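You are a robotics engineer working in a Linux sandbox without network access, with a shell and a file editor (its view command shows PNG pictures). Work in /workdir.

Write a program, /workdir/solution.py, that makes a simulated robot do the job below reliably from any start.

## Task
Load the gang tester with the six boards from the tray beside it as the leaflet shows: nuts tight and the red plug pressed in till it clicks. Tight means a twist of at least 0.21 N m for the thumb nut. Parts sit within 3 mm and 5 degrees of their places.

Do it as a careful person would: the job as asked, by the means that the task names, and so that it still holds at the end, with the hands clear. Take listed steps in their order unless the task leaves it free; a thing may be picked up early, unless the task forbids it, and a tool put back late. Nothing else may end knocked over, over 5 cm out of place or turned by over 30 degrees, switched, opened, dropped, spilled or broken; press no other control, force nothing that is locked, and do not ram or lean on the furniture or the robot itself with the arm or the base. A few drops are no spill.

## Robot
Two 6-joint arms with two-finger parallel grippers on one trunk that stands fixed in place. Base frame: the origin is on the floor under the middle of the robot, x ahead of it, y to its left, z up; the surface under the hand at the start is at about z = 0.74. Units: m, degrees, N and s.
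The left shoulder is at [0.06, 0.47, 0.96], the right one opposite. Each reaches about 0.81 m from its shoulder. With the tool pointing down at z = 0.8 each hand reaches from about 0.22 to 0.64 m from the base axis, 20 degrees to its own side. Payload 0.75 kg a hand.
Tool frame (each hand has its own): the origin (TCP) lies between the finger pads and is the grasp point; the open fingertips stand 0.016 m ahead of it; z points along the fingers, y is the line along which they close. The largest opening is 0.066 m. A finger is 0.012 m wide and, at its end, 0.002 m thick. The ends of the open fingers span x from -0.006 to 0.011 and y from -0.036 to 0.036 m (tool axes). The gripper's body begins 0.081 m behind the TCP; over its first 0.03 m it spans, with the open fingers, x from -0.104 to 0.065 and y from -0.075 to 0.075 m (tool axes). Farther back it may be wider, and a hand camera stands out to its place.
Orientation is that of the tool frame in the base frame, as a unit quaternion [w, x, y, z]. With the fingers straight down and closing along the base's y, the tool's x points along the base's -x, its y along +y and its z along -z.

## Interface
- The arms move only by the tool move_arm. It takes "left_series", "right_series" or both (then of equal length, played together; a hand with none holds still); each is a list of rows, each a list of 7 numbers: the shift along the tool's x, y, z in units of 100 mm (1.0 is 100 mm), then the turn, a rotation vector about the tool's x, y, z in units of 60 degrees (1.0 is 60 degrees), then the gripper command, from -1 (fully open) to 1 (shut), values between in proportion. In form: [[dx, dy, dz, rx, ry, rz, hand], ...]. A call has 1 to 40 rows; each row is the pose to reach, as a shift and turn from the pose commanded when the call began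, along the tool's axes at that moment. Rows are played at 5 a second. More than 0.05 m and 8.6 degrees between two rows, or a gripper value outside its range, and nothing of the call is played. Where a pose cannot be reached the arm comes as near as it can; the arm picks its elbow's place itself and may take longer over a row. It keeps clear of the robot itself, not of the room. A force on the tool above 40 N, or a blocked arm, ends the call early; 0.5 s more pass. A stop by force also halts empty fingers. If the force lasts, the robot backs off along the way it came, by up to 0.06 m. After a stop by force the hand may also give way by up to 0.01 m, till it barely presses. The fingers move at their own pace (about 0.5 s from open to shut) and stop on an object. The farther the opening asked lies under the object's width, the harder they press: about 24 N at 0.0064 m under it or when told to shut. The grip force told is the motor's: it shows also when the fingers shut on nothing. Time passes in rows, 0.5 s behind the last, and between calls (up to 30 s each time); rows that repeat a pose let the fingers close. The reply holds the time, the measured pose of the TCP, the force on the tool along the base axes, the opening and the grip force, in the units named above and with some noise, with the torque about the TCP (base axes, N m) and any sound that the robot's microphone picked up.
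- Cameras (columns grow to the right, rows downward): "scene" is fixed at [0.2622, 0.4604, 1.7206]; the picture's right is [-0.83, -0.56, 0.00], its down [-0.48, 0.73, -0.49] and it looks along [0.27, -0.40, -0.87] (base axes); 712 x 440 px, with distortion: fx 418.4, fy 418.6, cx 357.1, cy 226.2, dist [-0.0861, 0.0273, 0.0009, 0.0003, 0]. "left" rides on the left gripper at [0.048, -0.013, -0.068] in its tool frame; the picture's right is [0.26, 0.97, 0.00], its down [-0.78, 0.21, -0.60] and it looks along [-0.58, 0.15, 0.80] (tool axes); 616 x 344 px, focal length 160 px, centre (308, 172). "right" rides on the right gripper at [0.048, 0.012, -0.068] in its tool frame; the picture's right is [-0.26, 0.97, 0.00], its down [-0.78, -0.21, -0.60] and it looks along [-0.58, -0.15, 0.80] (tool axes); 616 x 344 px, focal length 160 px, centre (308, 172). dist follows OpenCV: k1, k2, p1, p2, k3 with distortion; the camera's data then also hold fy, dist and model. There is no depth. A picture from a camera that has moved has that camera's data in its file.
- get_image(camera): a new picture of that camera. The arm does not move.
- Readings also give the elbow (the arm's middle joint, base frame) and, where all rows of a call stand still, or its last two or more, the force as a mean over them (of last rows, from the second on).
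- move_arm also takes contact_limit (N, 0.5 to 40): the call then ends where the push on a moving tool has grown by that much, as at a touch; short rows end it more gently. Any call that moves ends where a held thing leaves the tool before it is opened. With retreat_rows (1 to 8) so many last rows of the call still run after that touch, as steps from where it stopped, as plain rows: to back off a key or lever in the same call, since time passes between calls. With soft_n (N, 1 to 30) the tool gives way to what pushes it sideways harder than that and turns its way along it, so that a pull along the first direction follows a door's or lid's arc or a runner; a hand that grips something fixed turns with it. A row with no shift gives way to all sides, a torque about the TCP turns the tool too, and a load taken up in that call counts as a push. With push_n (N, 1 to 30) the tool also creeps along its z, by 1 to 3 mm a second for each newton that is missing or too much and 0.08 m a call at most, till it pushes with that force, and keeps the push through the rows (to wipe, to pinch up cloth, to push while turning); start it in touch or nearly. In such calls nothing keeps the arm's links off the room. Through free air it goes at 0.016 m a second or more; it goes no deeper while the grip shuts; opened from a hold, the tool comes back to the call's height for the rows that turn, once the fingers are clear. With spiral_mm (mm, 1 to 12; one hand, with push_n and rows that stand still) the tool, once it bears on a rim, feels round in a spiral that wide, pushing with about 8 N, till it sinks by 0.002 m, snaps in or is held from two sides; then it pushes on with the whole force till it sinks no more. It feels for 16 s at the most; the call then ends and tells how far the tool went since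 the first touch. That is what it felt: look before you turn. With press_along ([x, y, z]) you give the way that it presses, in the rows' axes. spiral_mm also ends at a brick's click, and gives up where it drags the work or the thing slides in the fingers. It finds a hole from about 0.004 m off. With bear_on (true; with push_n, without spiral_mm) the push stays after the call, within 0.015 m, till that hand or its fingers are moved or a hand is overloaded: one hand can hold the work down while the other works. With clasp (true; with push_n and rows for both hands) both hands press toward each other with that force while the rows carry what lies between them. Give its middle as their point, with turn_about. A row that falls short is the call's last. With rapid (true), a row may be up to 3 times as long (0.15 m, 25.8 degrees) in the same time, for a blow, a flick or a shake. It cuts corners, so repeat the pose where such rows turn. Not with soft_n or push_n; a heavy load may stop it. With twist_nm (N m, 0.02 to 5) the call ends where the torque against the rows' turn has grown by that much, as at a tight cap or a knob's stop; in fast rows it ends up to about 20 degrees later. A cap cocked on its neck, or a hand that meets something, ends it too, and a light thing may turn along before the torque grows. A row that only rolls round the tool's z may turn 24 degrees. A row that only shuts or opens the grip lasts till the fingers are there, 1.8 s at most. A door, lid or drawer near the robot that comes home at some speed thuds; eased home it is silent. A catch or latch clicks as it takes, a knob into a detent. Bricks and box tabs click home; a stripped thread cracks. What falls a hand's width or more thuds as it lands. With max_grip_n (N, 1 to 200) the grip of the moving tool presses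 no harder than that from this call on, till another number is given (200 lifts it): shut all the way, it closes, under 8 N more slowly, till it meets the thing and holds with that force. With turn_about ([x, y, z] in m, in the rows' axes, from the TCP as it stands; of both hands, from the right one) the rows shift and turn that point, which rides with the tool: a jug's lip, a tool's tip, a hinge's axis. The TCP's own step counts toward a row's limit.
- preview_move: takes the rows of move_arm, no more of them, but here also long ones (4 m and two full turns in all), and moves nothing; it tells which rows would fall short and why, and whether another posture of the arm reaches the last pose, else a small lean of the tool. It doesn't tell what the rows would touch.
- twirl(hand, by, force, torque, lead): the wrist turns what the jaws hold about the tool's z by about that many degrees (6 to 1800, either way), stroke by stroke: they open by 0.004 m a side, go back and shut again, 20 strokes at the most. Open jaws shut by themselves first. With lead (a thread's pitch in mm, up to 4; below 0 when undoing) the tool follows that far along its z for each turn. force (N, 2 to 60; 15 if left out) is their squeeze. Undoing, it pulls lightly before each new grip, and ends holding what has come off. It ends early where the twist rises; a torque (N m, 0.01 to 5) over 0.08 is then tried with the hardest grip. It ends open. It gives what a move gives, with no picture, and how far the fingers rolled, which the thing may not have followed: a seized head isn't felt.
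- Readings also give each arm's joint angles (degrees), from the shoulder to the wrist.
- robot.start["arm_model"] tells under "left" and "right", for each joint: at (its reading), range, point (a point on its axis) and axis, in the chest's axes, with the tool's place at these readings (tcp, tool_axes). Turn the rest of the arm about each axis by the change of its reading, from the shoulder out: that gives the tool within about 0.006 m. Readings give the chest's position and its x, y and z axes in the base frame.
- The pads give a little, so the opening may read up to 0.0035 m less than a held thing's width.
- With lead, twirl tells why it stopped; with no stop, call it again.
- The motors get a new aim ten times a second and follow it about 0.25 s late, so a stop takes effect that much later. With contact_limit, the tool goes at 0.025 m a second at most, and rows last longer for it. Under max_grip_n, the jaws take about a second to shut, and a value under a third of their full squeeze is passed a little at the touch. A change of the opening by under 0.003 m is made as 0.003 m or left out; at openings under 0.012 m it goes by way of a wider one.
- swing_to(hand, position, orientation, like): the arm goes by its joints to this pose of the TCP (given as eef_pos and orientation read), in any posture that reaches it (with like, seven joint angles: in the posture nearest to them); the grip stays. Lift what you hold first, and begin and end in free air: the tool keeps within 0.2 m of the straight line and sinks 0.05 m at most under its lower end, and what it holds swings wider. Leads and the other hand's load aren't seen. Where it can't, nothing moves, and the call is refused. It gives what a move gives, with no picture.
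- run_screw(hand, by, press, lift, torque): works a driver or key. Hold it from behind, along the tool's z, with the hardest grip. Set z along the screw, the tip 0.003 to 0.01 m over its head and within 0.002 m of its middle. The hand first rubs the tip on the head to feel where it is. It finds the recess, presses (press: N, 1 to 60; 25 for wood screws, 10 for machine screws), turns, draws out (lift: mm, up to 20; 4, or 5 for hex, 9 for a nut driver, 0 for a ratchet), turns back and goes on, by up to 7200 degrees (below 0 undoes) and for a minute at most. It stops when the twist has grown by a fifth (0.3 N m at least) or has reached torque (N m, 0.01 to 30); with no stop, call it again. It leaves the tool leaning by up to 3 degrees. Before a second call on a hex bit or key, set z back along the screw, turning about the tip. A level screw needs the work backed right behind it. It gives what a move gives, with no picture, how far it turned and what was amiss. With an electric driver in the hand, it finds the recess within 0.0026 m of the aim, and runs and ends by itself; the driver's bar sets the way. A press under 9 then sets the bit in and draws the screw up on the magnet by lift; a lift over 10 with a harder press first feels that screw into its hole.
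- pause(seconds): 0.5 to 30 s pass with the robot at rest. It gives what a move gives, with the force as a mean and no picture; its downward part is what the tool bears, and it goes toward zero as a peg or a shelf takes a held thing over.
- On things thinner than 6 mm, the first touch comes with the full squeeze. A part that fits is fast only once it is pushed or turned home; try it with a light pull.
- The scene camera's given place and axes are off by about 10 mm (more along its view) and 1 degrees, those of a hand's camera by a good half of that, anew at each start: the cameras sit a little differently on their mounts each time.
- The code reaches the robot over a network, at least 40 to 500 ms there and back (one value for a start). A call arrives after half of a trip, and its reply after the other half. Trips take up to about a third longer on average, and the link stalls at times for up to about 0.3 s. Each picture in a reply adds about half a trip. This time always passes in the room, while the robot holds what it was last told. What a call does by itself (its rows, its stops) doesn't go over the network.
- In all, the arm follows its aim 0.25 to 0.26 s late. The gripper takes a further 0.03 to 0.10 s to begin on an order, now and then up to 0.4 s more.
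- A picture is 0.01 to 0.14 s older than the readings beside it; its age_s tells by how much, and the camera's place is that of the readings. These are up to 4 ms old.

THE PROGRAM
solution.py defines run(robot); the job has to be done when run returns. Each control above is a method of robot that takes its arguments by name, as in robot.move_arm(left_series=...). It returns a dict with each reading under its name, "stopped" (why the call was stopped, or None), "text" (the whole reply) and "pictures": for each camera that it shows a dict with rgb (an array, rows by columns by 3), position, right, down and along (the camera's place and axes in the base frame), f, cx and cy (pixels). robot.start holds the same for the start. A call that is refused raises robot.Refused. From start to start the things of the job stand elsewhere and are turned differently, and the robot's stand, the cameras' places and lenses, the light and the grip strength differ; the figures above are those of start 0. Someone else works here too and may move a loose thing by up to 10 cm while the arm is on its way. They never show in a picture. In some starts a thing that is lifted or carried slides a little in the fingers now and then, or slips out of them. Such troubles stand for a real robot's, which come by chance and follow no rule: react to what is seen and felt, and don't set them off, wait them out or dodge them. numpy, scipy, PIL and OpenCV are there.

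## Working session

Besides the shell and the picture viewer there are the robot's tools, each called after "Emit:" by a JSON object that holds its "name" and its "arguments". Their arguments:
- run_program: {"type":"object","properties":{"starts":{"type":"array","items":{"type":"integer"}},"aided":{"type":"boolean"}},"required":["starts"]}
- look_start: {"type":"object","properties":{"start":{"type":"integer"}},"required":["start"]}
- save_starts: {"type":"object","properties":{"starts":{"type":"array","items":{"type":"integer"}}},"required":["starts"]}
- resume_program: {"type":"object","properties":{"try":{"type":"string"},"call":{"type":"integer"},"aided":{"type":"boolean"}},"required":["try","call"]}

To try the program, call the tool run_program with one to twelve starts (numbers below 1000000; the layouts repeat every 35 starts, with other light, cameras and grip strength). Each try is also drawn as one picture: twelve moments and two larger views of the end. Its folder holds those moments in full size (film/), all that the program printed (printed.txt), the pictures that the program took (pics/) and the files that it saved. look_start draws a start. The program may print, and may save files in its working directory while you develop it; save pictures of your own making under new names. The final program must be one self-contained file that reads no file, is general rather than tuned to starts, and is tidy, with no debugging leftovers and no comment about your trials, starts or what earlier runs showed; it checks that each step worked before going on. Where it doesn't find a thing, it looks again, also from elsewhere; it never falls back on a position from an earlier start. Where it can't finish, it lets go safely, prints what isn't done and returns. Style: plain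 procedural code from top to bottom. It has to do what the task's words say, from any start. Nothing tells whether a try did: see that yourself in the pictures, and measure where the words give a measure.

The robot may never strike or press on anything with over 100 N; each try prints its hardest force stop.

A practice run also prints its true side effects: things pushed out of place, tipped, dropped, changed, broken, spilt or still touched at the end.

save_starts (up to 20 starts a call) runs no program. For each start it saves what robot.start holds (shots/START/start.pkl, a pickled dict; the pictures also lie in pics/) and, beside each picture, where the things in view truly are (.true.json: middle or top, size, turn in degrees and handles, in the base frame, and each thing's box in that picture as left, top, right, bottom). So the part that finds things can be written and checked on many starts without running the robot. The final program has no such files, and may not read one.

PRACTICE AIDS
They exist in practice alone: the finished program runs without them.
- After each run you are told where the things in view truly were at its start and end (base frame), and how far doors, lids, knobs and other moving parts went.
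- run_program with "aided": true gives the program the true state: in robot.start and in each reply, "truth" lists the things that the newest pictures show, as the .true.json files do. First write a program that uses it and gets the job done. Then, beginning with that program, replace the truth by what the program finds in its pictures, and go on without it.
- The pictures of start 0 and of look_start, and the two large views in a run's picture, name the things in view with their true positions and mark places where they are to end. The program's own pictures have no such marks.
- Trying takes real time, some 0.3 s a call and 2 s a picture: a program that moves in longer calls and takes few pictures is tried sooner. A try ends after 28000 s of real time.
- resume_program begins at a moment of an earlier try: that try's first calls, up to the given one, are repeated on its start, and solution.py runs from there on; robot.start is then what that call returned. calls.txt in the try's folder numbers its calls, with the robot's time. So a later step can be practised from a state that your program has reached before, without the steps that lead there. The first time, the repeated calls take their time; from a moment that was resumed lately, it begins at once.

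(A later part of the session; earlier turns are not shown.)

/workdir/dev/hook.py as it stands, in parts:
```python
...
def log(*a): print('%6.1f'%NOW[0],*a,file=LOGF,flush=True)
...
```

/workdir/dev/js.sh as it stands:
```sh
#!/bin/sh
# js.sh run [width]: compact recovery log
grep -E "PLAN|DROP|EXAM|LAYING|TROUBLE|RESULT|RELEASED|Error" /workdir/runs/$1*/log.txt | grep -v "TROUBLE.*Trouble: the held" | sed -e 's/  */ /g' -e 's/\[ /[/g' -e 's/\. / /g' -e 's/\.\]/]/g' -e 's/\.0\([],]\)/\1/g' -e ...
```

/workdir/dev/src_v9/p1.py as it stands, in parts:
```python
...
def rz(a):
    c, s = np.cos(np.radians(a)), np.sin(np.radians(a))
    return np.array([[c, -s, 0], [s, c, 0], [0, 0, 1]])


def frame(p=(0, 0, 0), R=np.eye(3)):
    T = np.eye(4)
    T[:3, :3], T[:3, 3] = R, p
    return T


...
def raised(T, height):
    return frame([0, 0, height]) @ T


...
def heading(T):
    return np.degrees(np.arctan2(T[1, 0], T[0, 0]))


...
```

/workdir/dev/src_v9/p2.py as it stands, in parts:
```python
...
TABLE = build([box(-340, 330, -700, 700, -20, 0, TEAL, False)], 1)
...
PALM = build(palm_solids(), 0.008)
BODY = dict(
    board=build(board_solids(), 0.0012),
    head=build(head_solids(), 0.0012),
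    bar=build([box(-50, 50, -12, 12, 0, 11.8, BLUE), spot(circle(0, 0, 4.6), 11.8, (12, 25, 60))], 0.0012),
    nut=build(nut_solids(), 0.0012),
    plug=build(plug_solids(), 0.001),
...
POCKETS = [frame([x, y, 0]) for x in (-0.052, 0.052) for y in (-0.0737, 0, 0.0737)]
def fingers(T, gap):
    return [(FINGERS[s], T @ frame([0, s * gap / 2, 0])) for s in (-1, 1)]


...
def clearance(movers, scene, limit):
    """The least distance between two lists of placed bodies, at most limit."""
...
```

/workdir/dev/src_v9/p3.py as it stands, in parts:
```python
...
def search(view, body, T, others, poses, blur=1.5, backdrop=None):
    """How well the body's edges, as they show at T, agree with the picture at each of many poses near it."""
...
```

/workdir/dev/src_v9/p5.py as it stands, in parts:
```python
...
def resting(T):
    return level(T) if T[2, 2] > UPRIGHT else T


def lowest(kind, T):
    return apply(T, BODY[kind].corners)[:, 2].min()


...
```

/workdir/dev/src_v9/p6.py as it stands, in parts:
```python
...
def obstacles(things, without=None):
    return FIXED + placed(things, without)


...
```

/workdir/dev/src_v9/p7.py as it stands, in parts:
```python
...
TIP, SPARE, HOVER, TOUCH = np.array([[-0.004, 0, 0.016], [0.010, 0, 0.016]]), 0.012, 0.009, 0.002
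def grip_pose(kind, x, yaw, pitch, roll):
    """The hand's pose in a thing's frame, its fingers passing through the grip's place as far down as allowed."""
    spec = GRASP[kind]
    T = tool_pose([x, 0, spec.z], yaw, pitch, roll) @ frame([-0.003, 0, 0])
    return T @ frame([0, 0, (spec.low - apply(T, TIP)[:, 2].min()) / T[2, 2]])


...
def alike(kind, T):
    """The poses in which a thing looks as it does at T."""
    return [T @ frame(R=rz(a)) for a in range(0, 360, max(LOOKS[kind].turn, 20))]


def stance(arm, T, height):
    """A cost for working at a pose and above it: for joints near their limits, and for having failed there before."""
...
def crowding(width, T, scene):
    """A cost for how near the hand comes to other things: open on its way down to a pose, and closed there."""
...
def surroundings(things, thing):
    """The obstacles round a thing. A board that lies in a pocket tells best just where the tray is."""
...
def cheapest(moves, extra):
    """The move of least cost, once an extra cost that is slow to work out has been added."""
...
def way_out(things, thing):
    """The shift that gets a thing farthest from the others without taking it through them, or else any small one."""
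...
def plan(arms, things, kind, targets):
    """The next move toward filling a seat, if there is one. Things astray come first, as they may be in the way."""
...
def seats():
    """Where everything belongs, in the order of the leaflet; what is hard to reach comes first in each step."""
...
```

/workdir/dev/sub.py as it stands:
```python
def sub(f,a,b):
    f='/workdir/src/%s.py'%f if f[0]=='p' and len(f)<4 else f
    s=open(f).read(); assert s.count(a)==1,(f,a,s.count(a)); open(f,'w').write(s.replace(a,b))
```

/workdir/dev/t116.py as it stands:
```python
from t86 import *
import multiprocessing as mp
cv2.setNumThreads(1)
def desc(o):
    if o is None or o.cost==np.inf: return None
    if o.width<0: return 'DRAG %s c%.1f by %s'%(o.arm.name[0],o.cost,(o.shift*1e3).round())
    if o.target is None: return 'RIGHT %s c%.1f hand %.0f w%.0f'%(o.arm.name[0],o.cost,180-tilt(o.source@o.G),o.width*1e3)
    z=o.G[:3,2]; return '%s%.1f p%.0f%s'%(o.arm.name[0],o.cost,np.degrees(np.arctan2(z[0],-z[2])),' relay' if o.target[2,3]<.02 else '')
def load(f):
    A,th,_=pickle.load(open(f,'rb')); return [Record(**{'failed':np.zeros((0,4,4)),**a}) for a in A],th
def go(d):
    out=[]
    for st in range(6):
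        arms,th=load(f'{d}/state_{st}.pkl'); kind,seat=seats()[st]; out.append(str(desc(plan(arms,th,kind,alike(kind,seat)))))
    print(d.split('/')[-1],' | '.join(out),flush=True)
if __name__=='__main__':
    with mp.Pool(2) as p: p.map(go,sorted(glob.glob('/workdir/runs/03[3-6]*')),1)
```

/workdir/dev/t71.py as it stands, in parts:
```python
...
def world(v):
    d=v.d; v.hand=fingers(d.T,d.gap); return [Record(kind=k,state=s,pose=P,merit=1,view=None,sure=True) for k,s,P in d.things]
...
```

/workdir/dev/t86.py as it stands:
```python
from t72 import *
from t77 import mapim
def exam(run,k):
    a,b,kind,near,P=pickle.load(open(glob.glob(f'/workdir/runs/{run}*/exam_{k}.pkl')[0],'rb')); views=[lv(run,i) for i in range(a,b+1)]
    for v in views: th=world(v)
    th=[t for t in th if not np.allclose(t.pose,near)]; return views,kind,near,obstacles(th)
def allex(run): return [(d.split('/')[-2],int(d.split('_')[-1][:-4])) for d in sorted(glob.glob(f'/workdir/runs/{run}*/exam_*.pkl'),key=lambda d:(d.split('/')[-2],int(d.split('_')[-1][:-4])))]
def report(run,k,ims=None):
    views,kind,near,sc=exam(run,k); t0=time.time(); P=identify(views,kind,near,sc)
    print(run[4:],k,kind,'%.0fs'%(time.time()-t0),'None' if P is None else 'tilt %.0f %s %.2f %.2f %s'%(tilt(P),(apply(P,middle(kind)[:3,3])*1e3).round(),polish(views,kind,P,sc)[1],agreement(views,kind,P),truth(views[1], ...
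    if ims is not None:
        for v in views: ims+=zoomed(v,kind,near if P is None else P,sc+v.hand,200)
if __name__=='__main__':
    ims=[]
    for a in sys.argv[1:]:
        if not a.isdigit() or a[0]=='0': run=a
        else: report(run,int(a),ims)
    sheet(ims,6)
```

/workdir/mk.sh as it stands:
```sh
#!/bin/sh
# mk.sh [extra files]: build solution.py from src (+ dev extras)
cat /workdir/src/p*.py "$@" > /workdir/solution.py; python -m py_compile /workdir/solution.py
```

Emit:
{"name": "run_program", "arguments": {"starts": [53,54,55,56], "aided": true}}

```text
start 53: the program ran to its end; ended at 2424 s after 1258 calls; force stops 0; side effects: none; picture: runs/038_start53/film.png
truly, at the start (base frame, m): untested board middle [0.51, 0.349, 0.777], turned -88.0 degrees; probe head middle [0.373, -0.271, 0.751], turned -60.0 degrees; untested board middle [0.512, 0.276, 0.777], turned -88.0 degrees; probe head middle [0.457, -0.321, 0.751], turned -91.0 degrees; untested board middle [0.514, 0.202, 0.777], turned -88.0 degrees; probe head middle [0.424, -0.42, 0.751], turned -78.0 degrees; untested board middle [0.406, 0.347, 0.777], turned -88.0 degrees; probe head middle [0.536, -0.268, 0.751], turned -98.0 degrees; untested board middle [0.408, 0.273, 0.777], turned -88.0 degrees; probe head middle [0.582, -0.358, 0.751], turned -95.0 degrees; untested board middle [0.41, 0.199, 0.777], turned -88.0 degrees; probe head middle [0.504, -0.436, 0.751], turned -64.0 degrees; clamp bar middle [0.653, -0.267, 0.746], turned -100.0 degrees; clamp bar middle [0.752, -0.323, 0.746], turned -90.0 degrees; clamp bar middle [0.691, -0.378, 0.746], turned -85.0 degrees; thumb nut middle [0.609, -0.442, 0.747], turned -95.0 degrees
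truly, at the end (base frame, m): untested board middle [0.491, -0.113, 0.797], turned 90.0 degrees; probe head middle [0.525, 0.052, 0.809], turned 90.0 degrees; untested board middle [0.623, -0.03, 0.797], turned -90.0 degrees; probe head middle [0.526, -0.03, 0.809], turned 90.0 degrees; untested board middle [0.624, -0.112, 0.797], turned -90.0 degrees; probe head middle [0.526, -0.112, 0.809], turned 90.0 degrees; untested board middle [0.491, 0.053, 0.797], turned 90.0 degrees; probe head middle [0.591, 0.052, 0.809], turned -89.0 degrees; untested board middle [0.492, -0.03, 0.797], turned 91.0 degrees; probe head middle [0.591, -0.03, 0.809], turned -90.0 degrees; untested board middle [0.624, 0.052, 0.797], turned -90.0 degrees; probe head middle [0.591, -0.112, 0.809], turned -90.0 degrees; clamp bar middle [0.559, -0.029, 0.822], turned -90.0 degrees; clamp bar middle [0.558, 0.052, 0.822], turned -90.0 degrees; clamp bar middle [0.558, -0.112, 0.822], turned -90.0 degrees; thumb nut middle [0.558, 0.052, 0.843], turned 36.0 degrees
the held thing left the tool
a board does not go in
the held thing left the tool
a board is not where it was
a board is not where it was
no room to take a board
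no room to take a board
no room to take a board
no room to take a board
no room to take a board
no room to take a board
no room to take a board
no room to take a board
the held thing left the tool
the held thing left the tool
the held thing left the tool
the held thing left the tool
done: boards, heads and bars seated, nuts tight, plug clicked in

start 54: the program ran to its end; ended at 3413 s after 1685 calls; force stops 1, the hardest at 55 N; side effects: gt nut2 on the floor; picture: runs/038_start54/film.png
truly, at the start (base frame, m): untested board middle [0.608, 0.343, 0.777], turned -106.0 degrees; probe head middle [0.375, -0.172, 0.751], turned -86.0 degrees; untested board middle [0.588, 0.272, 0.777], turned -106.0 degrees; probe head middle [0.464, -0.295, 0.751], turned -75.0 degrees; untested board middle [0.568, 0.201, 0.777], turned -106.0 degrees; probe head middle [0.411, -0.444, 0.751], turned -69.0 degrees; untested board middle [0.509, 0.371, 0.777], turned -106.0 degrees; probe head middle [0.548, -0.266, 0.751], turned -88.0 degrees; untested board middle [0.488, 0.301, 0.777], turned -106.0 degrees; probe head middle [0.564, -0.335, 0.751], turned -64.0 degrees; untested board middle [0.468, 0.23, 0.777], turned -106.0 degrees; probe head middle [0.526, -0.417, 0.751], turned -65.0 degrees; clamp bar middle [0.64, -0.25, 0.746], turned -94.0 degrees; clamp bar middle [0.683, -0.331, 0.746], turned -90.0 degrees; clamp bar middle [0.692, -0.38, 0.746], turned -102.0 degrees; thumb nut middle [0.632, -0.439, 0.747], turned -94.0 degrees
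truly, at the end (base frame, m): untested board middle [0.491, -0.113, 0.797], turned 90.0 degrees; probe head middle [0.591, 0.052, 0.809], turned -90.0 degrees; untested board middle [0.624, -0.111, 0.797], turned -90.0 degrees; probe head middle [0.525, -0.03, 0.809], turned 90.0 degrees; untested board middle [0.625, 0.052, 0.797], turned -90.0 degrees; probe head middle [0.525, 0.052, 0.809], turned 90.0 degrees; untested board middle [0.492, 0.053, 0.797], turned 90.0 degrees; probe head middle [0.591, -0.03, 0.809], turned -90.0 degrees; untested board middle [0.625, -0.03, 0.797], turned -90.0 degrees; probe head middle [0.591, -0.112, 0.809], turned -90.0 degrees; untested board middle [0.492, -0.03, 0.797], turned 90.0 degrees; probe head middle [0.526, -0.112, 0.809], turned 90.0 degrees; clamp bar middle [0.559, -0.112, 0.822], turned 90.0 degrees; clamp bar middle [0.559, 0.052, 0.822], turned -90.0 degrees; clamp bar middle [0.559, -0.029, 0.822], turned -90.0 degrees; thumb nut middle [0.558, -0.03, 0.843], turned -62.0 degrees
the held thing left the tool
the held thing left the tool
the held thing left the tool
the held thing left the tool
stopped in row 7 (left hand): the force on the tool passed its limit at 55 N (the readings are from after the stop); the commanded pose is now the measured one
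the held thing left the tool
the held thing left the tool
the held thing left the tool
no nut could be seated
not done: the nut at x = 0.000, y = -0.082 of the tester
not done: the plug at x = -0.060, y = -0.149 of the tester

start 55: the program ran to its end; ended at 2569 s after 1323 calls; force stops 0; side effects: none; picture: runs/038_start55/film.png
truly, at the start (base frame, m): untested board middle [0.528, 0.347, 0.777], turned -77.0 degrees; probe head middle [0.374, -0.249, 0.751], turned -47.0 degrees; untested board middle [0.545, 0.276, 0.777], turned -77.0 degrees; probe head middle [0.457, -0.294, 0.751], turned -113.0 degrees; untested board middle [0.562, 0.204, 0.777], turned -77.0 degrees; probe head middle [0.384, -0.447, 0.751], turned -93.0 degrees; untested board middle [0.427, 0.324, 0.777], turned -77.0 degrees; probe head middle [0.549, -0.261, 0.751], turned -94.0 degrees; untested board middle [0.444, 0.252, 0.777], turned -77.0 degrees; probe head middle [0.535, -0.343, 0.751], turned -83.0 degrees; untested board middle [0.461, 0.18, 0.777], turned -77.0 degrees; probe head middle [0.55, -0.43, 0.751], turned -106.0 degrees; clamp bar middle [0.654, -0.257, 0.746], turned -93.0 degrees; clamp bar middle [0.728, -0.322, 0.746], turned -83.0 degrees; clamp bar middle [0.658, -0.374, 0.746], turned -83.0 degrees; thumb nut middle [0.633, -0.441, 0.747], turned -101.0 degrees
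truly, at the end (base frame, m): untested board middle [0.492, 0.051, 0.797], turned 90.0 degrees; probe head middle [0.525, 0.052, 0.809], turned 90.0 degrees; untested board middle [0.492, -0.03, 0.797], turned 90.0 degrees; probe head middle [0.59, -0.03, 0.809], turned -90.0 degrees; untested board middle [0.492, -0.111, 0.797], turned 90.0 degrees; probe head middle [0.525, -0.111, 0.809], turned 89.0 degrees; untested board middle [0.624, 0.052, 0.797], turned -90.0 degrees; probe head middle [0.591, -0.112, 0.809], turned -90.0 degrees; untested board middle [0.624, -0.03, 0.797], turned -89.0 degrees; probe head middle [0.591, 0.052, 0.809], turned -90.0 degrees; untested board middle [0.624, -0.112, 0.797], turned -90.0 degrees; probe head middle [0.525, -0.031, 0.808], turned 92.0 degrees; clamp bar middle [0.557, -0.031, 0.822], turned -88.0 degrees; clamp bar middle [0.559, -0.111, 0.822], turned -91.0 degrees; clamp bar middle [0.558, 0.052, 0.822], turned -90.0 degrees; thumb nut middle [0.558, 0.052, 0.843], turned -62.0 degrees
a board is not where it was
a board has moved
the held thing left the tool
the held thing left the tool
the held thing left the tool
the held thing left the tool
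the held thing left the tool
the held thing left the tool
done: boards, heads and bars seated, nuts tight, plug clicked in

start 56: the program ran to its end; ended at 1711 s after 946 calls; force stops 0; side effects: none; picture: runs/038_start56/film.png
truly, at the start (base frame, m): untested board middle [0.493, 0.362, 0.777], turned -73.0 degrees; probe head middle [0.357, -0.241, 0.751], turned -78.0 degrees; untested board middle [0.515, 0.292, 0.777], turned -73.0 degrees; probe head middle [0.472, -0.297, 0.751], turned -113.0 degrees; untested board middle [0.537, 0.221, 0.777], turned -73.0 degrees; probe head middle [0.383, -0.406, 0.751], turned -63.0 degrees; untested board middle [0.394, 0.332, 0.777], turned -73.0 degrees; probe head middle [0.547, -0.275, 0.751], turned -92.0 degrees; untested board middle [0.416, 0.261, 0.777], turned -73.0 degrees; probe head middle [0.567, -0.353, 0.751], turned -97.0 degrees; untested board middle [0.437, 0.191, 0.777], turned -73.0 degrees; probe head middle [0.495, -0.384, 0.751], turned -90.0 degrees; clamp bar middle [0.643, -0.247, 0.746], turned -84.0 degrees; clamp bar middle [0.661, -0.32, 0.746], turned -93.0 degrees; clamp bar middle [0.717, -0.364, 0.746], turned -91.0 degrees; thumb nut middle [0.621, -0.437, 0.747], turned -100.0 degrees
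truly, at the end (base frame, m): untested board middle [0.492, 0.053, 0.797], turned 90.0 degrees; probe head middle [0.591, 0.052, 0.809], turned -90.0 degrees; untested board middle [0.491, -0.03, 0.797], turned 90.0 degrees; probe head middle [0.591, -0.03, 0.809], turned -90.0 degrees; untested board middle [0.491, -0.112, 0.797], turned 90.0 degrees; probe head middle [0.525, -0.112, 0.809], turned 90.0 degrees; untested board middle [0.625, 0.051, 0.797], turned -90.0 degrees; probe head middle [0.591, -0.112, 0.809], turned -90.0 degrees; untested board middle [0.624, -0.03, 0.797], turned -90.0 degrees; probe head middle [0.526, 0.052, 0.809], turned 90.0 degrees; untested board middle [0.624, -0.111, 0.797], turned -90.0 degrees; probe head middle [0.525, -0.03, 0.809], turned 90.0 degrees; clamp bar middle [0.558, -0.03, 0.822], turned -91.0 degrees; clamp bar middle [0.558, 0.052, 0.822], turned -90.0 degrees; clamp bar middle [0.558, -0.112, 0.822], turned -90.0 degrees; thumb nut middle [0.558, -0.112, 0.843], turned 71.0 degrees
a board is not where it was
a board has moved
the held thing left the tool
the held thing left the tool
the held thing left the tool
the held thing left the tool
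the held thing left the tool
the held thing left the tool
done: boards, heads and bars seated, nuts tight, plug clicked in
```

```bash
cd /workdir; sh dev/js.sh 038_start53 115 | grep -v "RESULT installed\|check_seats True" | sed -n 1,62p; echo; sh dev/js.sh 038_start54 115 | grep -v "RELEASED\|RESULT installed\|check_seats True" | grep -B9 -A8 "force on"; grep "DROP.*nut" runs/038_start54/log.txt
```

```text
55 PLAN board l c2.5 p6 flip from [-47 307 38 2] to [-210 30 4 90]
116 RELEASED board 0.90/502 [-0 -2.8 0.3 0.4 0.1 -0.6] up 0.7 TRUE [-209.5 26.8 5 ] y-1 t0
116 PLAN board r c7.9 p45 flip from [-210 27 4 89] to [66 0 56 0]
168 RELEASED board 0.99/381 [-0.6 -0.1 -0.1 -0.1 0.2 0.1] up 0.0 TRUE [64.5 -0.2 57 ] y-90 t0
168 PLAN board l c4.3 p-39 from [-149 305 37 1] to [-66 0 56 180]
201 DROP 1 board at [-98 231 131] tilt 23
236 EXAM v20 board [-132 277 40] apart [64 71 126] array[-121. 263. 47] tilt 5 0.84 0.39 TRUE [-120.5 261.8 47 ] y-
252 PLAN board l c3.6 p-39 from [-121 262 46 -38] to [-66 0 56 180]
290 RELEASED board 0.94/376 [-0.3 0.1 0.4 -0.1 -0 0.7] up 0.5 TRUE [-66.5 -0.2 57 ] y91 t0
290 PLAN board l c3.9 p12 flip from [-148 229 36 1] to [-210 -50 4 -90]
324 RELEASED board 0.91/481 [-0 -0.3 0.3 -0.4 0.1 -0.3] up 0.6 TRUE [-209.5 -49.2 5 ] y180 t0
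324 PLAN board l c4.2 p45 flip from [-210 -50 4 -90] to [66 82 56 0]
444 ! a board does not go in
447 LAYING [-210 -50 3] tilt 0 hand 48
467 RELEASED board 0.91/492 [2.6 -0.4 1.5 -0.1 0.1 0.9] up 1.6 TRUE [-207.5 -51.2 5 ] y-179 t0
481 PLAN board r c2.7 p-6 from [-208 -50 6 -89] to [-250 -50 4 -90]
517 RELEASED board 0.91/493 [0.5 0.9 0 -0.1 0.1 0.3] up 0.2 TRUE [-249.5 -48.2 5 ] y-179 t0
517 PLAN board l c4.3 p45 flip from [-250 -49 4 -90] to [66 82 56 0]
580 RELEASED board 0.97/360 [-0.4 -0 0.1 -0.1 0.3 0.5] up 0.4 TRUE [65.5 81.8 57 ] y-90 t0
580 PLAN board l c2.8 p-9 from [-152 376 36 2] to [-66 82 56 180]
606 DROP 1 board at [-84 273 134] tilt 6
624 PLAN board l c2.4 p-9 from [-98 308 44 -35] to [-66 82 56 180]
661 RELEASED board 0.88/389 [-0.4 0.7 0.3 -0.1 -0.1 -0 ] up 0.4 TRUE [-67.5 82.8 57 ] y90 t0
661 PLAN board l c3.5 p-3 from [-45 231 36 2] to [-210 30 4 90]
695 RELEASED board 0.86/536 [0.4 -0.9 0.9 0.1 0.1 -0.2] up 0.9 TRUE [-209.5 29.8 5 ] y0 t0
695 PLAN board r c3.0 p30 flip from [-210 29 4 90] to [66 -82 56 0]
717 ! a board is not where it was
722 PLAN board l c4.0 p-12 from [-266 37 3 88] to [-210 -50 4 90]
745 ! a board is not where it was
749 PLAN board DRAG l c2.5 from [-306 43 5] by [39 -10 0]
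777 RESULT drag
795 EXAM v113 board [-267 33 5] apart [39 70 39] array[-278. 26. 5] tilt 1 0.87 0.66 TRUE [-278.5 24.8 5 ] y-3 t0
806 PLAN board DRAG l c2.5 from [-278 26 3] by [14 14 0]
829 RESULT drag
841 EXAM v121 board [-264 40 3] apart [46 62 52] array[-268. 35. 5] tilt 0 0.85 0.70 TRUE [-268.5 33.8 5 ] y-3 t0
851 PLAN board l c6.4 p-36 from [-268 35 3 87] to [-210 -50 4 90]
867 ! no room to take a board
886 EXAM v128 board [-269 35 4] apart [52 68 52] array[-268. 35. 5] tilt 1 0.87 0.64 TRUE [-268.5 33.8 5 ] y-3 t0
898 PLAN board l c7.9 p-36 from [-268 35 3 87] to [-210 -50 4 90]
914 ! no room to take a board
933 EXAM v135 board [-268 35 4] apart [37 68 48] array[-268. 34. 5] tilt 1 0.89 0.63 TRUE [-268.5 33.8 5 ] y-3 t0
942 PLAN board l c8.6 p-42 flip from [-268 34 4 87] to [-210 -50 4 90]
952 ! no room to take a board
975 EXAM v142 board [-270 35 3] apart [51 68 53] array[-269. 33. 6] tilt 0 0.88 0.65 TRUE [-268.5 33.8 5 ] y-3 t0
985 PLAN board l c9.6 p-42 from [-269 33 4 87] to [-210 -50 4 90]
1001 ! no room to take a board
1020 EXAM v149 board [-270 33 4] apart [38 68 40] array[-269. 34. 5] tilt 1 0.89 0.75 TRUE [-268.5 33.8 5 ] y-3 t0
1031 PLAN board l c10.8 p-48 flip from [-269 34 3 87] to [-210 -50 4 90]
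1042 ! no room to take a board
1065 EXAM v156 board [-270 34 4] apart [38 69 40] array[-268. 35. 5] tilt 1 0.87 0.73 TRUE [-268.5 33.8 5 ] y-3 t0
1076 PLAN board l c11.0 p-39 from [-268 35 3 87] to [-210 -50 4 90]
1093 ! no room to take a board
1113 EXAM v163 board [-270 34 5] apart [39 69 39] array[-268. 35. 5] tilt 1 0.89 0.71 TRUE [-268.5 33.8 5 ] y-3 t0
1124 PLAN board l c11.6 p-42 flip from [-268 35 3 87] to [-210 -50 4 90]
1136 ! no room to take a board
1160 EXAM v170 board [-270 34 4] apart [53 68 51] array[-269. 38. 7] tilt 1 0.88 0.53 TRUE [-268.5 33.8 5 ] y-3 t0
1172 PLAN board DRAG l c0.7 from [-269 38 5] by [5 -19 0]
1197 RESULT drag
1216 EXAM v178 board [-263 16 5] apart [37 70 49] array[-261. 17. 5] tilt 1 0.90 0.62 TRUE [-261.5 16.8 5 ] y-3 t0
1227 PLAN board r c4.0 p30 flip from [-261 17 3 87] to [66 -82 56 0]
1243 ! no room to take a board
1270 EXAM v185 board [-261 15 3] apart [39 62 85] array[-260. 17. 6] tilt 0 0.92 0.74 TRUE [-261.5 16.8 5 ] y-3 t0

1506 PLAN head r c2.4 p18 flip from [5 -305 -1 27] to [33 -82 58 0]
1558 PLAN head r c1.8 p-6 from [-33 -388 0 25] to [-33 -82 58 180]
1596 PLAN bar r c3.1 p36 flip from [135 -351 -1 -12] to [0 0 76 0]
1629 PLAN bar r c3.9 p-6 flip from [83 -221 -1 177] to [-210 110 0 -120]
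1663 PLAN bar l c2.6 p-30 from [-211 111 1 -120] to [0 82 76 180]
1690 DROP 1 bar at [-81 84 138] tilt 6
1702 PLAN bar r c3.3 p27 flip from [126 -303 -2 -0] to [-210 110 0 90]
1744 PLAN bar l c2.6 p-30 from [-208 110 1 -90] to [0 82 76 180]
1788 PLAN bar l c4.6 p-12 from [-151 111 1 96] to [-210 30 0 0]
1812 ! stopped in row 7 left hand: the force on the tool passed its limit at 55 N the readings are from after the s
1827 PLAN bar l c5.0 p-18 flip from [-151 111 -0 96] to [-210 30 0 180]
1864 PLAN bar r c2.3 p-15 from [-210 29 0 -0] to [0 -82 76 180]
1896 DROP 1 bar at [-109 -15 145] tilt 18
1925 EXAM v271 bar [-350 103 6] apart [63 48 86] None TRUE [-340.5 125.8 6 ] y148 t0
1967 PLAN bar DRAG l c1.6 from [-341 125 0] by [77 -21 0]
1991 RESULT drag
2008 EXAM v285 bar [-263 105 0] apart [52 67 72] array[-332. 125. 7] tilt 3 0.70 0.87 TRUE [-333.5 124.8 6 ] y148 t
2015 PLAN bar DRAG l c0.8 from [-332 125 1] by [68 18 0]
2268.9 DROP 1 nut at [  81. -352.  133.] tilt 37
2601.9 DROP 1 nut at [ 119. -192.  129.] tilt 2
```

```bash
cd /workdir; awk '$1>=695 && $1<=750' runs/038_start53/log.txt | cut -c1-175; grep -B3 "no room to take" runs/038_start53/log.txt | grep -E "look|follow" | cut -c1-110; awk '$1>=1788 && $1<=1815' runs/038_start54/log.txt | cut -c1-175
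```

```text
 695.5   look 105 call 347 False [0. 0. 0.]
 695.5 RELEASED board 0.86/536 [ 0.4 -0.9  0.9  0.1  0.1 -0.2] up 0.9 TRUE [-209.5   29.8    5. ] y0 t0
 695.5 PLAN board r c3.0 p30 flip from [-210.   29.    4.   90.] to [ 66. -82.  56.   0.] call 347 cpu 0.4
 706.9   travel l [-199.  430.  261.] err [ 0.  -0.2  0.5  0.1 -0.1 -0. ] q [  16.  -18.  121.   -5.   62. -153.] cpu 0.2
 717.6   travel r [-210.   19.   57.] err [ 0.5  1.4 -0.3  0.1  0.  -0.2] q [ 52.  37.  92.  37.  30. 114.] cpu 0.2
 717.6   look 106 call 354 False [0. 0. 0.]
 717.6   update board2 head6 bar3 nut3 plug1  new [('board', [-266.0, 37.0, 3.0, 88.0])] gone ['board'] cpu 1.8
 717.6 TROUBLE <run_path>.Trouble: a board is not where it was
 722.7   fingers 66 ->65.7 moved [0.1 0.2 0.5] F [-0.2  1.4 -4.2]
 722.7 PLAN board l c4.0 p-12  from [-266.   37.    3.   88.] to [-210.  -50.    4.   90.] call 356 cpu 2.8
 735.0   travel r [-198. -371.  259.] err [ 0.   0.2  0.5  0.1 -0.2  0.2] q [  16.  -18.  121.   -4.   62. -153.] cpu 0.2
 745.5   travel l [-266.   42.   57.] err [ 1.1 -1.7  0.1  0.1 -0.1  0.1] q [ 60.  38.  86.  10.  47. 143.] cpu 0.2
 745.5   look 107 call 362 False [0. 0. 0.]
 745.5   update board2 head6 bar3 nut3 plug1  new [('board', [-306.0, 43.0, 5.0, 88.0])] gone ['board'] cpu 1.5
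 745.5 TROUBLE <run_path>.Trouble: a board is not where it was
 749.9   fingers 66 ->65.7 moved [ 0.1 -0.2  0.5] F [ 0.9 -1.3 -4.3]
 749.9 PLAN board DRAG l c2.5 from [-306.   43.    5.] by [ 39. -10.   0.] call 364 cpu 3.8
 867.1   look 124 call 420 False [0. 0. 0.]
 867.1   follow v124 True [-1.2  0.1  0.6  0.3  0.1 -0.1] 0.82
 914.0   look 131 call 440 False [0. 0. 0.]
 914.0   follow v131 True [-0.5 -0.   0.9  0.2  0.1 -0.1] 0.80
 952.5   look 138 call 459 False [0. 0. 0.]
 952.5   follow v138 True [-2.4  0.6 -0.2 -0.4  0.  -0.4] 0.75
1001.5   look 145 call 479 False [0. 0. 0.]
1001.5   follow v145 True [-1.9 -0.3  0.6  0.   0.1 -0.5] 0.77
1042.1   look 152 call 498 False [0. 0. 0.]
1042.1   follow v152 True [-1.8 -0.6  0.7 -0.5 -0.1 -0.4] 0.71
1093.5   look 159 call 518 False [0. 0. 0.]
1093.5   follow v159 True [-1.5 -0.8  1.5  0.   0.1 -0.5] 0.80
1136.1   look 166 call 537 False [0. 0. 0.]
1136.1   follow v166 True [-2.4 -0.4  1.1 -0.5  0.1 -0.3] 0.76
1243.8   look 181 call 585 False [0. 0. 0.]
1243.8   follow v181 True [-0.5 -2.2  0.6  0.2  0.1 -0.1] 0.80
1788.8   look 253 call 875 True [0.1 0.  0.3]
1788.8 RELEASED bar 0.97/211 [ 1.  -0.3  0.  -0.1 -0.  -0.1] up 0.1 TRUE [ 0.5 81.8 82. ] y-90 t0
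1788.8 RESULT installed bar
1788.8 STATE 14 call 875 cpu 444 real 2295
1788.8 PLAN bar l c4.6 p-12  from [-151.  111.    1.   96.] to [-210.   30.    0.    0.] call 875 cpu 5.0
1805.2   travel l [-154.  137.   59.] err [ 0.6  0.4  1.3  0.   0.2 -0.2] q [ 43.  36.  89.  11.  46. 131.] cpu 0.3
1805.2   look 254 call 879 False [0. 0. 0.]
1805.2   update board0 head0 bar1 nut3 plug1  new [] gone [] cpu 0.1
1807.0   slide l by [ -1.   -0.7 -27.7] err [ 0.6  0.8  1.2 -0.   0.2  0.2] F [ 1.1 -1.2  1.9]
1807.0   look 255 call 881 False [0. 0. 0.]
1809.2   slide l by [ -0.7  -0.6 -16.5] err [ 1.8  0.2 14.9 -0.3 -0.   0.5] F [-13.5  14.7  30.8]
1811.1 TEXT move_arm | left joints allow a turn about the tool's z of: [300.0, -40.0] stops so far: 1, the hardest at 55 N stopped in row 7 (left hand): the force on the tool 
1812.5 TROUBLE <run_path>.Trouble: stopped in row 7 (left hand): the force on the tool passed its limit at 55 N (the readings are from after the stop); the commanded pose is n
```

```bash
cd /workdir/dev; cat > t124.py <<'E'
from t116 import *
run='038_start53'; arms,th0=load(f'/workdir/runs/{run}/state_4.pkl')
for k in (124,181):
  v=lv(run,k); th=world(v); t=min(th,key=lambda t:np.linalg.norm(t.pose[:3,3]-[-.268,.035,0])); print(t.kind,t.pose[:3,3]*1e3,heading(t.pose))
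  sc=obstacles(th,t); names=['tester','table']+[o.kind for o in th if o is not t]
  print([ (o.kind,(o.pose[:3,3]*1e3).round(),round(heading(o.pose),1)) for o in th if o.kind=='stand'])
  for arm in arms:
    for pitch in (-48,-36,-24,-12,0,12,24,36):
        row=[]
        for roll in (0,180):
            G=grip_pose('board',0,0,pitch,roll); T=raised(resting(t.pose)@G,TOUCH)
            f=min((clearance(fingers(T,.066),[o],.05),n) for n,o in zip(names,sc)); p=min((clearance([(PALM,T)],[o],.05),n) for n,o in zip(names,sc))
            row.append('st %.1f cr %.1f f %.1f %s p %.1f %s'%(stance(arm,T,.02),crowding(.056,T,sc),f[0]*1e3,f[1],p[0]*1e3,p[1]))
        print(arm.name[0],pitch,' | '.join(row))
E
python t124.py
```

```text
board [-267.8    34.86    2.96] 86.83855288445807
[('stand', array([-551.,   31., -738.]), np.float64(-0.1))]
l -48 st 0.0 cr inf f 4.6 table p 3.0 tray | st 0.0 cr 1.7 f 2.4 table p 5.4 stand
l -36 st 0.0 cr 1.8 f 4.1 table p 4.7 stand | st 0.0 cr inf f 2.3 table p 4.2 stand
l -24 st 0.0 cr inf f 3.4 table p 3.6 stand | st 0.0 cr inf f 2.2 table p 3.3 stand
l -12 st 0.0 cr inf f 2.7 table p 2.5 stand | st 0.0 cr inf f 2.1 table p 2.0 stand
l 0 st 0.0 cr inf f 2.0 table p 1.4 stand | st 0.0 cr inf f 2.0 table p 0.9 stand
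l 12 st 0.0 cr inf f 2.1 table p 0.3 stand | st 0.0 cr inf f 2.7 table p -0.2 stand
l 24 st 4.6 cr inf f 2.2 table p -0.9 stand | st inf cr inf f 3.4 table p -1.4 stand
l 36 st inf cr inf f 2.3 table p -2.3 stand | st inf cr inf f 4.1 table p -2.7 stand
r -48 st inf cr inf f 4.6 table p 3.0 tray | st inf cr 1.7 f 2.4 table p 5.4 stand
r -36 st inf cr 1.8 f 4.1 table p 4.7 stand | st inf cr inf f 2.3 table p 4.2 stand
r -24 st inf cr inf f 3.4 table p 3.6 stand | st inf cr inf f 2.2 table p 3.3 stand
r -12 st 0.0 cr inf f 2.7 table p 2.5 stand | st 0.1 cr inf f 2.1 table p 2.0 stand
r 0 st 0.0 cr inf f 2.0 table p 1.4 stand | st 0.0 cr inf f 2.0 table p 0.9 stand
r 12 st 0.0 cr inf f 2.1 table p 0.3 stand | st 0.0 cr inf f 2.7 table p -0.2 stand
r 24 st 0.0 cr inf f 2.2 table p -0.9 stand | st 0.0 cr inf f 3.4 table p -1.4 stand
r 36 st 0.0 cr inf f 2.3 table p -2.3 stand | st 0.0 cr inf f 4.1 table p -2.7 stand
board [-260.74   17.19    2.86] 86.89412116655465
[('stand', array([-551.,   31., -738.]), np.float64(-0.1))]
l -48 st 0.0 cr inf f 4.5 table p 0.2 tray | st 0.0 cr 1.4 f 2.3 table p 12.4 stand
l -36 st 0.0 cr inf f 4.0 table p 0.4 tray | st 0.0 cr 1.5 f 2.2 table p 11.3 stand
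l -24 st 0.0 cr 1.8 f 3.3 table p 4.6 tray | st 0.0 cr 1.5 f 2.1 table p 10.2 stand
l -12 st 0.0 cr 1.4 f 2.6 table p 9.6 stand | st 0.0 cr 1.5 f 2.0 table p 9.1 stand
l 0 st 0.0 cr 1.5 f 1.9 table p 8.6 stand | st 0.0 cr 1.5 f 1.9 table p 8.0 stand
l 12 st 0.0 cr 1.5 f 2.0 table p 7.5 stand | st 0.0 cr 1.4 f 2.6 table p 6.9 stand
l 24 st inf cr 1.5 f 2.1 table p 6.1 stand | st inf cr 1.6 f 3.3 table p 5.5 stand
l 36 st inf cr 1.8 f 2.2 table p 4.9 stand | st inf cr 1.9 f 4.0 table p 4.5 stand
r -48 st inf cr inf f 4.5 table p 0.2 tray | st inf cr 1.4 f 2.3 table p 12.4 stand
r -36 st inf cr inf f 4.0 table p 0.4 tray | st inf cr 1.5 f 2.2 table p 11.3 stand
r -24 st 9.5 cr 1.8 f 3.3 table p 4.6 tray | st 6.5 cr 1.5 f 2.1 table p 10.2 stand
r -12 st 0.0 cr 1.4 f 2.6 table p 9.6 stand | st 0.0 cr 1.5 f 2.0 table p 9.1 stand
r 0 st 0.0 cr 1.5 f 1.9 table p 8.6 stand | st 0.0 cr 1.5 f 1.9 table p 8.0 stand
r 12 st 0.0 cr 1.5 f 2.0 table p 7.5 stand | st 0.0 cr 1.4 f 2.6 table p 6.9 stand
r 24 st 0.0 cr 1.5 f 2.1 table p 6.1 stand | st 0.0 cr 1.6 f 3.3 table p 5.5 stand
r 36 st 0.0 cr 1.8 f 2.2 table p 4.9 stand | st 0.0 cr 1.9 f 4.0 table p 4.5 stand
```

```bash
cd /workdir; python - <<'E'
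import glob,re,numpy as np
rows=[]
for f in glob.glob('runs/03[3-8]*/log.txt'):
    L=open(f).read().split('\n')
    for i,l in enumerate(L):
        if ' slide ' in l and ('look' in L[i-1] or 'follow' in L[i-1]) :
            m=re.search(r'by \[(.*?)\] err \[(.*?)\] F \[(.*?)\]',l); by,err,F=[np.array(x.split(),float) for x in m.groups()]
            if -23<by[2]<-9 and i+2<len(L) and any(' slide ' in x for x in L[i-3:i-1]):
                nxt=L[i+1]; m2=re.search(r'err \[(.*?)\] F \[(.*?)\]',nxt) if ' slide ' in nxt else None
                ok=[x for x in L[i+1:i+4] if 'fingers 0' in x or 'TROUBLE' in x][:1]
                rows.append((err[2],F[2],m2 and float(m2.group(1).split()[2]),m2 and float(m2.group(2).split()[2]),f[5:16],l[:6],ok and ok[0][7:60]))
print(len(rows),np.percentile([r[0] for r in rows],[5,50,90,99]))
for r in sorted(rows,key=lambda r:-r[0])[:16]: print(r)
E
```

```text
1234 [-1.3   0.6   2.67  4.2 ]
(np.float64(14.9), np.float64(30.8), None, None, '038_start54', '1809.2', 'TROUBLE <run_path>.Trouble: stopped in row 7 (left ha')
(np.float64(5.3), np.float64(3.8), 0.7, 2.2, '035_start19', ' 191.5', '  fingers 0 ->55.0 moved [0.2 0.4 0.2] F [ 7.4 -3.1 -')
(np.float64(5.2), np.float64(2.7), 6.0, 5.0, '034_start20', ' 551.2', '  fingers 0 ->54.8 moved [-0.4  0.  -0.2] F [2.3 2.5 ')
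(np.float64(5.2), np.float64(14.3), 8.8, 19.7, '037_start51', '1242.8', 'TROUBLE <run_path>.Trouble: the fingers do not get do')
(np.float64(5.1), np.float64(4.4), 5.1, 5.8, '038_start55', ' 427.0', '  fingers 0 ->54.9 moved [ 0.   1.  -0.1] F [ 2.7 -1.')
(np.float64(5.0), np.float64(6.7), None, None, '036_start41', '1246.0', [])
(np.float64(5.0), np.float64(4.4), None, None, '036_start50', '1572.3', [])
(np.float64(4.9), np.float64(12.5), 7.2, 15.9, '035_start21', ' 493.9', '  fingers 0 ->55.2 moved [0.4 0.4 0.1] F [ 0.3 -0.1  ')
(np.float64(4.7), np.float64(6.5), None, None, '037_start52', '1263.4', [])
(np.float64(4.7), np.float64(6.3), None, None, '037_start39', '1102.2', [])
(np.float64(4.7), np.float64(6.7), None, None, '035_start18', ' 945.1', [])
(np.float64(4.6), np.float64(12.0), 6.7, 16.5, '035_start21', ' 135.8', '  fingers 0 ->55.0 moved [0.4 0.5 0.6] F [1.4 0.9 0.5')
(np.float64(4.2), np.float64(9.5), None, None, '037_start52', ' 142.3', '  fingers 0 ->54.8 moved [-0.4  0.2  0.1] F [1.  2.  ')
(np.float64(4.2), np.float64(1.8), 0.9, 2.2, '035_start24', '1725.7', '  fingers 0 ->26.9 moved [-0.1 -0.2 -0.3] F [ 8.4 -0.')
(np.float64(4.2), np.float64(8.4), None, None, '038_start53', ' 766.8', [])
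(np.float64(4.1), np.float64(5.5), 4.9, 6.2, '037_start36', ' 510.0', '  fingers 0 ->54.8 moved [ 0.2 -0.2  0.1] F [ 3.8 -1.')
```

```bash
cd /workdir/dev; python - <<'E'
from sub import sub
sub('p7','''def crowding(width, T, scene):''','''def crowding(width, T, scene, margin=0.004):''')
sub('p7','''clearance([(PALM, S)], scene, room + 0.004) - 0.004 if''','''clearance([(PALM, S)], scene, room + margin) - margin if''')
sub('p7','''    """The obstacles round a thing. A board that lies in a pocket tells best just where the tray is."""
    scene = obstacles(things, thing)
    for k, (body, T) in enumerate(scene):
        for pocket in POCKETS if body is BODY['tray'] and thing and thing.kind == 'board' else ():
''','''    """The obstacles round a thing, with the table or the tray's pocket put right under it."""
    scene = obstacles(things, thing)
    for k, (body, T) in enumerate(scene if thing else ()):
        if body is TABLE:
            scene[k] = (body, raised(T, min(0, lowest(thing.kind, resting(thing.pose)))))
        for pocket in POCKETS if body is BODY['tray'] and thing.kind == 'board' else ():
''')
sub('p7','''    return cheapest(grips, lambda g: crowding(g.width, raised(g.source @ g.G, TOUCH / 2), obstacles(things, thing)))''','''    return cheapest(grips, lambda g: crowding(g.width, raised(g.source @ g.G, TOUCH / 2), surroundings(things, thing)))''')
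sub('p8',"surroundings(things, thing)) == np.inf:","surroundings(things, thing), 0.001) == np.inf:")
sub('p7',"max(0, -0.27 - T[0, 3],","max(0, -0.23 - T[0, 3],")
sub('p8',"if np.linalg.norm(miss * [1, 1, 0.7]) > 0.0035:","if np.linalg.norm(miss * [1, 1, 0.7]) > 0.0035 and miss[2] > -0.008:")
E
awk 'length>120' ../src/*.py; cat ../src/p4.py; cat > t125.py <<'E'
from t116 import *
run='038_start53'; arms,th0=load(f'/workdir/runs/{run}/state_4.pkl'); kind,seat=seats()[4]
for k in (107,124,181):
  v=lv(run,k); th=world(v); t=min(th,key=lambda t:np.linalg.norm(t.pose[:3,3]-[-.268,.035,0])); th=[o for o in th if o is t or o.kind!='board' or o.state=='set']
  if k==107: t.pose=frame([-.306,.043,.005],rz(88))
  print((t.pose[:3,3]*1e3).round(),desc(plan(arms,th,kind,alike(kind,seat))),way_out(th,t)*1e3)
t.pose=frame([-.21,.03,0.0],rz(88)); print(desc(plan(arms,th,kind,alike(kind,seat))))
for d in ('038_start54','037_start49'): go('/workdir/runs/'+d)
for st in range(6,19):
    arms,th=load(f'/workdir/runs/038_start56/state_{st}.pkl'); kind,seat=seats()[st]; print(kind,desc(plan(arms,th,kind,alike(kind,seat))),end=' | ')
E
python t125.py
```

```text
# ---------------------------------------------------------------- where a hand truly is

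# An arm's errors: joint offsets, sag, gains, the base against the tester, the fingers against the wrist.
ERROR = np.r_[[2.5] * 6, 0, 0.5, 0.5, 0.5, 0.5, 0, [0.015] * 6, 0.03, 0.03, 0.008, 0.7, 0.7, 3, [0.0015] * 3, [0.5] * 3]
DRIFT = np.r_[[0.1, 0.12, 0.15, 0.2, 0.2, 0.2], np.zeros(24)]
OPEN = build([solid for s in (-1, 1) for solid in moved(finger_solids(s)[:2], frame([0, 0.033 * s, 0]))], 0.001)
TABLE_TOP = 0.74
FIXED = [(TESTER, np.eye(4)), (TABLE, np.eye(4))]


def slack(arm, q, error):
    upper, fore, _, twist, tilt = levers(arm.side, q)
    offset, sag, gain = error[:18].reshape(3, 6)
    return offset + sag * [0, upper + fore, fore, twist, tilt, 0] + gain * (q - [35, 40, 60, 0, 60, 0])


def locate(arm, q=None, error=None):
    """The true pose of the fingers at these readings of the joints."""
    q, error = arm.q if q is None else q, arm.error if error is None else error
    return nudge(error[18:24]) @ arm.base @ forward(arm.side, q + slack(arm, q, error)) @ nudge(error[24:])


def joints(arm, T):
    """The readings at which the fingers truly have this pose."""
    q = inverse(arm.side, inv(nudge(arm.error[18:24]) @ arm.base) @ T @ inv(nudge(arm.error[24:])))
    return q - slack(arm, q - arm.error[:6], arm.error)


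def snap(arm):
    """A picture from the hand's camera, its colours evened out by those of the table."""
    picture = arm.robot.get_image(camera=arm.name)['pictures'][arm.name]
    rgb = picture['rgb'].astype(np.float32)
    r, g, b = rgb.transpose(2, 0, 1)
    table = (g > 1.2 * r) & (b > 1.2 * r) & (np.abs(b - 1.03 * g) < 0.2 * g) & (g > 60)
    if table.sum() > 5000:
        arm.balance = (TEAL / np.median(rgb[table], 0)).astype(np.float32)
    axes = Rotation.from_matrix(np.transpose([picture['right'], picture['down'], picture['along']])).as_matrix()
    return Record(rgb=rgb * arm.balance, f=picture['f'], centre=np.array([picture['cx'], picture['cy']]) - 0.5,
                  pose=inv(forward(arm.side, arm.q)) @ frame(picture['position'], axes),
                  q=arm.q, gap=arm.gap, slopes={})


def find_fingers(view):
    """Fit the open fingers to a picture whose pose is the camera's given place on the hand."""
    T, backdrop = np.eye(4), (150, 170, 170)
    for step, blur in ((0.004, 3), (0.0015, 1.5)):
        poses = [frame(step * np.array(d)) @ T for d in product(range(-4, 5), repeat=3)]
        T = poses[search(view, OPEN, T, [], poses, blur, backdrop).argmax()]
    found = fit(view, OPEN, T, [], [0.01] * 3 + [0.15] * 3, (4, 3, 2, 2), np.eye(4), backdrop)
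    return found.share, inv(found.pose) @ view.pose


def find_tester(arm, views):
    """Search the table for the tester, and refer the arm to it."""
    steps = np.arange(-0.048, 0.05, 0.008)
    shifts = np.array([frame([x, y, 0], rz(a)) for x, y, a in product(steps, steps, range(-20, 21, 5))])
    for view in views:
        T = forward(arm.side, view.q)
        view.pose, hand, tries = T @ arm.eye, fingers(T, view.gap), []
        for x, y in product(np.arange(0.4, 0.75, 0.1), np.arange(-0.3, 0.35, 0.1)):
            S = frame([x, y, TABLE_TOP])
            merit = search(view, TESTER, S, hand + [(TABLE, S)], S @ shifts, 2.5)
            tries.append((merit.max(), S @ shifts[merit.argmax()]))
        for _, S in sorted(tries, key=lambda t: -t[0])[:4]:
            found = fit(view, TESTER, S, hand + [(TABLE, S)], [0.02] * 3 + [4] * 3, (6, 5, 4, 3, 2, 2))
            if found.share > 0.6 and found.count > 350:
                arm.base = inv(frame([*found.pose[:2, 3], TABLE_TOP], rz(heading(found.pose))))
                return True
    return False


def learn(arm, view, things=()):
    """Place the picture by the tester in it, and correct the arm's errors by that. Tells whether the tester showed."""
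    T = locate(arm, view.q)
    view.pose = T @ arm.eye
    others = [(TABLE, np.eye(4))] + fingers(T, view.gap) + list(things)
    varied = [locate(arm, view.q, arm.error + d) for d in 1e-4 * np.eye(len(ERROR))]
    H = np.transpose([between(np.eye(4), T @ inv(V)) for V in varied]) / 1e-4
    arm.doubt += np.diag((DRIFT * min(1, 0.2 + np.abs(view.q - arm.seen_at).max() / 30)) ** 2)
    arm.seen_at = view.q
    spread = H @ arm.doubt @ H.T
    starts = [np.eye(4)]
    if np.trace(spread[3:, 3:]) > 1:
        poses = np.array([nudge(x) for x in np.random.default_rng(0).multivariate_normal(np.zeros(6), spread, 4000)])
        starts = poses[np.argsort(-search(view, TESTER, np.eye(4), others, poses, 2.5))[:5]]
    found = best_fit(fit(view, TESTER, S, others, [0.02] * 3 + [4] * 3, (5, 3, 2, 2)) for S in starts)
    if found.share < (0.5 if found.count > 350 else 0.68) or found.count < 180:
        return False
    noise = np.linalg.inv(found.info * 150 / found.count + np.diag([1e2] * 3 + [1e-3] * 3))
    gain = arm.doubt @ H.T @ np.linalg.inv(spread + noise)
    arm.error = arm.error + gain @ between(np.eye(4), found.pose)
    arm.doubt = arm.doubt - gain @ H @ arm.doubt
    view.pose = locate(arm, view.q) @ arm.eye
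    return True
[-306.   43.    5.] DRAG l c2.8 by [77. 21.  0.] [77.27 20.71  0.  ]
[-268.   35.    3.] l8.3 p-39 relay [ 38.64 -10.35   0.  ]
[-261.   17.    3.] r4.0 p30 [34.64 20.    0.  ]
r3.3 p30
038_start54 l2.5 p-6 relay | l3.9 p6 relay | l4.6 p12 relay | l2.8 p-9 | l2.8 p-3 relay | l3.5 p-3 relay
037_start49 l2.4 p-3 relay | l4.1 p-39 | l3.4 p-3 relay | l2.8 p-9 | l3.4 p3 relay | l3.4 p-3 relay
head r2.9 p39 | head r2.2 p-27 | head r1.3 p3 relay | head r1.4 p3 relay | head r1.9 p18 | head r2.0 p-6 | bar r2.9 p36 | bar r2.8 p-6 relay | bar r10.7 p-33 relay | nut r1.9 p27 | nut r2.6 p-45 | nut r1.4 p-12 | plug r0.9 p0 | 
```

```bash
cd /workdir; ./mk.sh; cp -r src dev/src_v10; wc solution.py; grep -n -i "truth\|open(\|pickle\|debug\|start [0-9]\|run [0-9]" solution.py; python -m pyflakes solution.py 2>/dev/null
```

```text
 1801 11799 86156 solution.py
```

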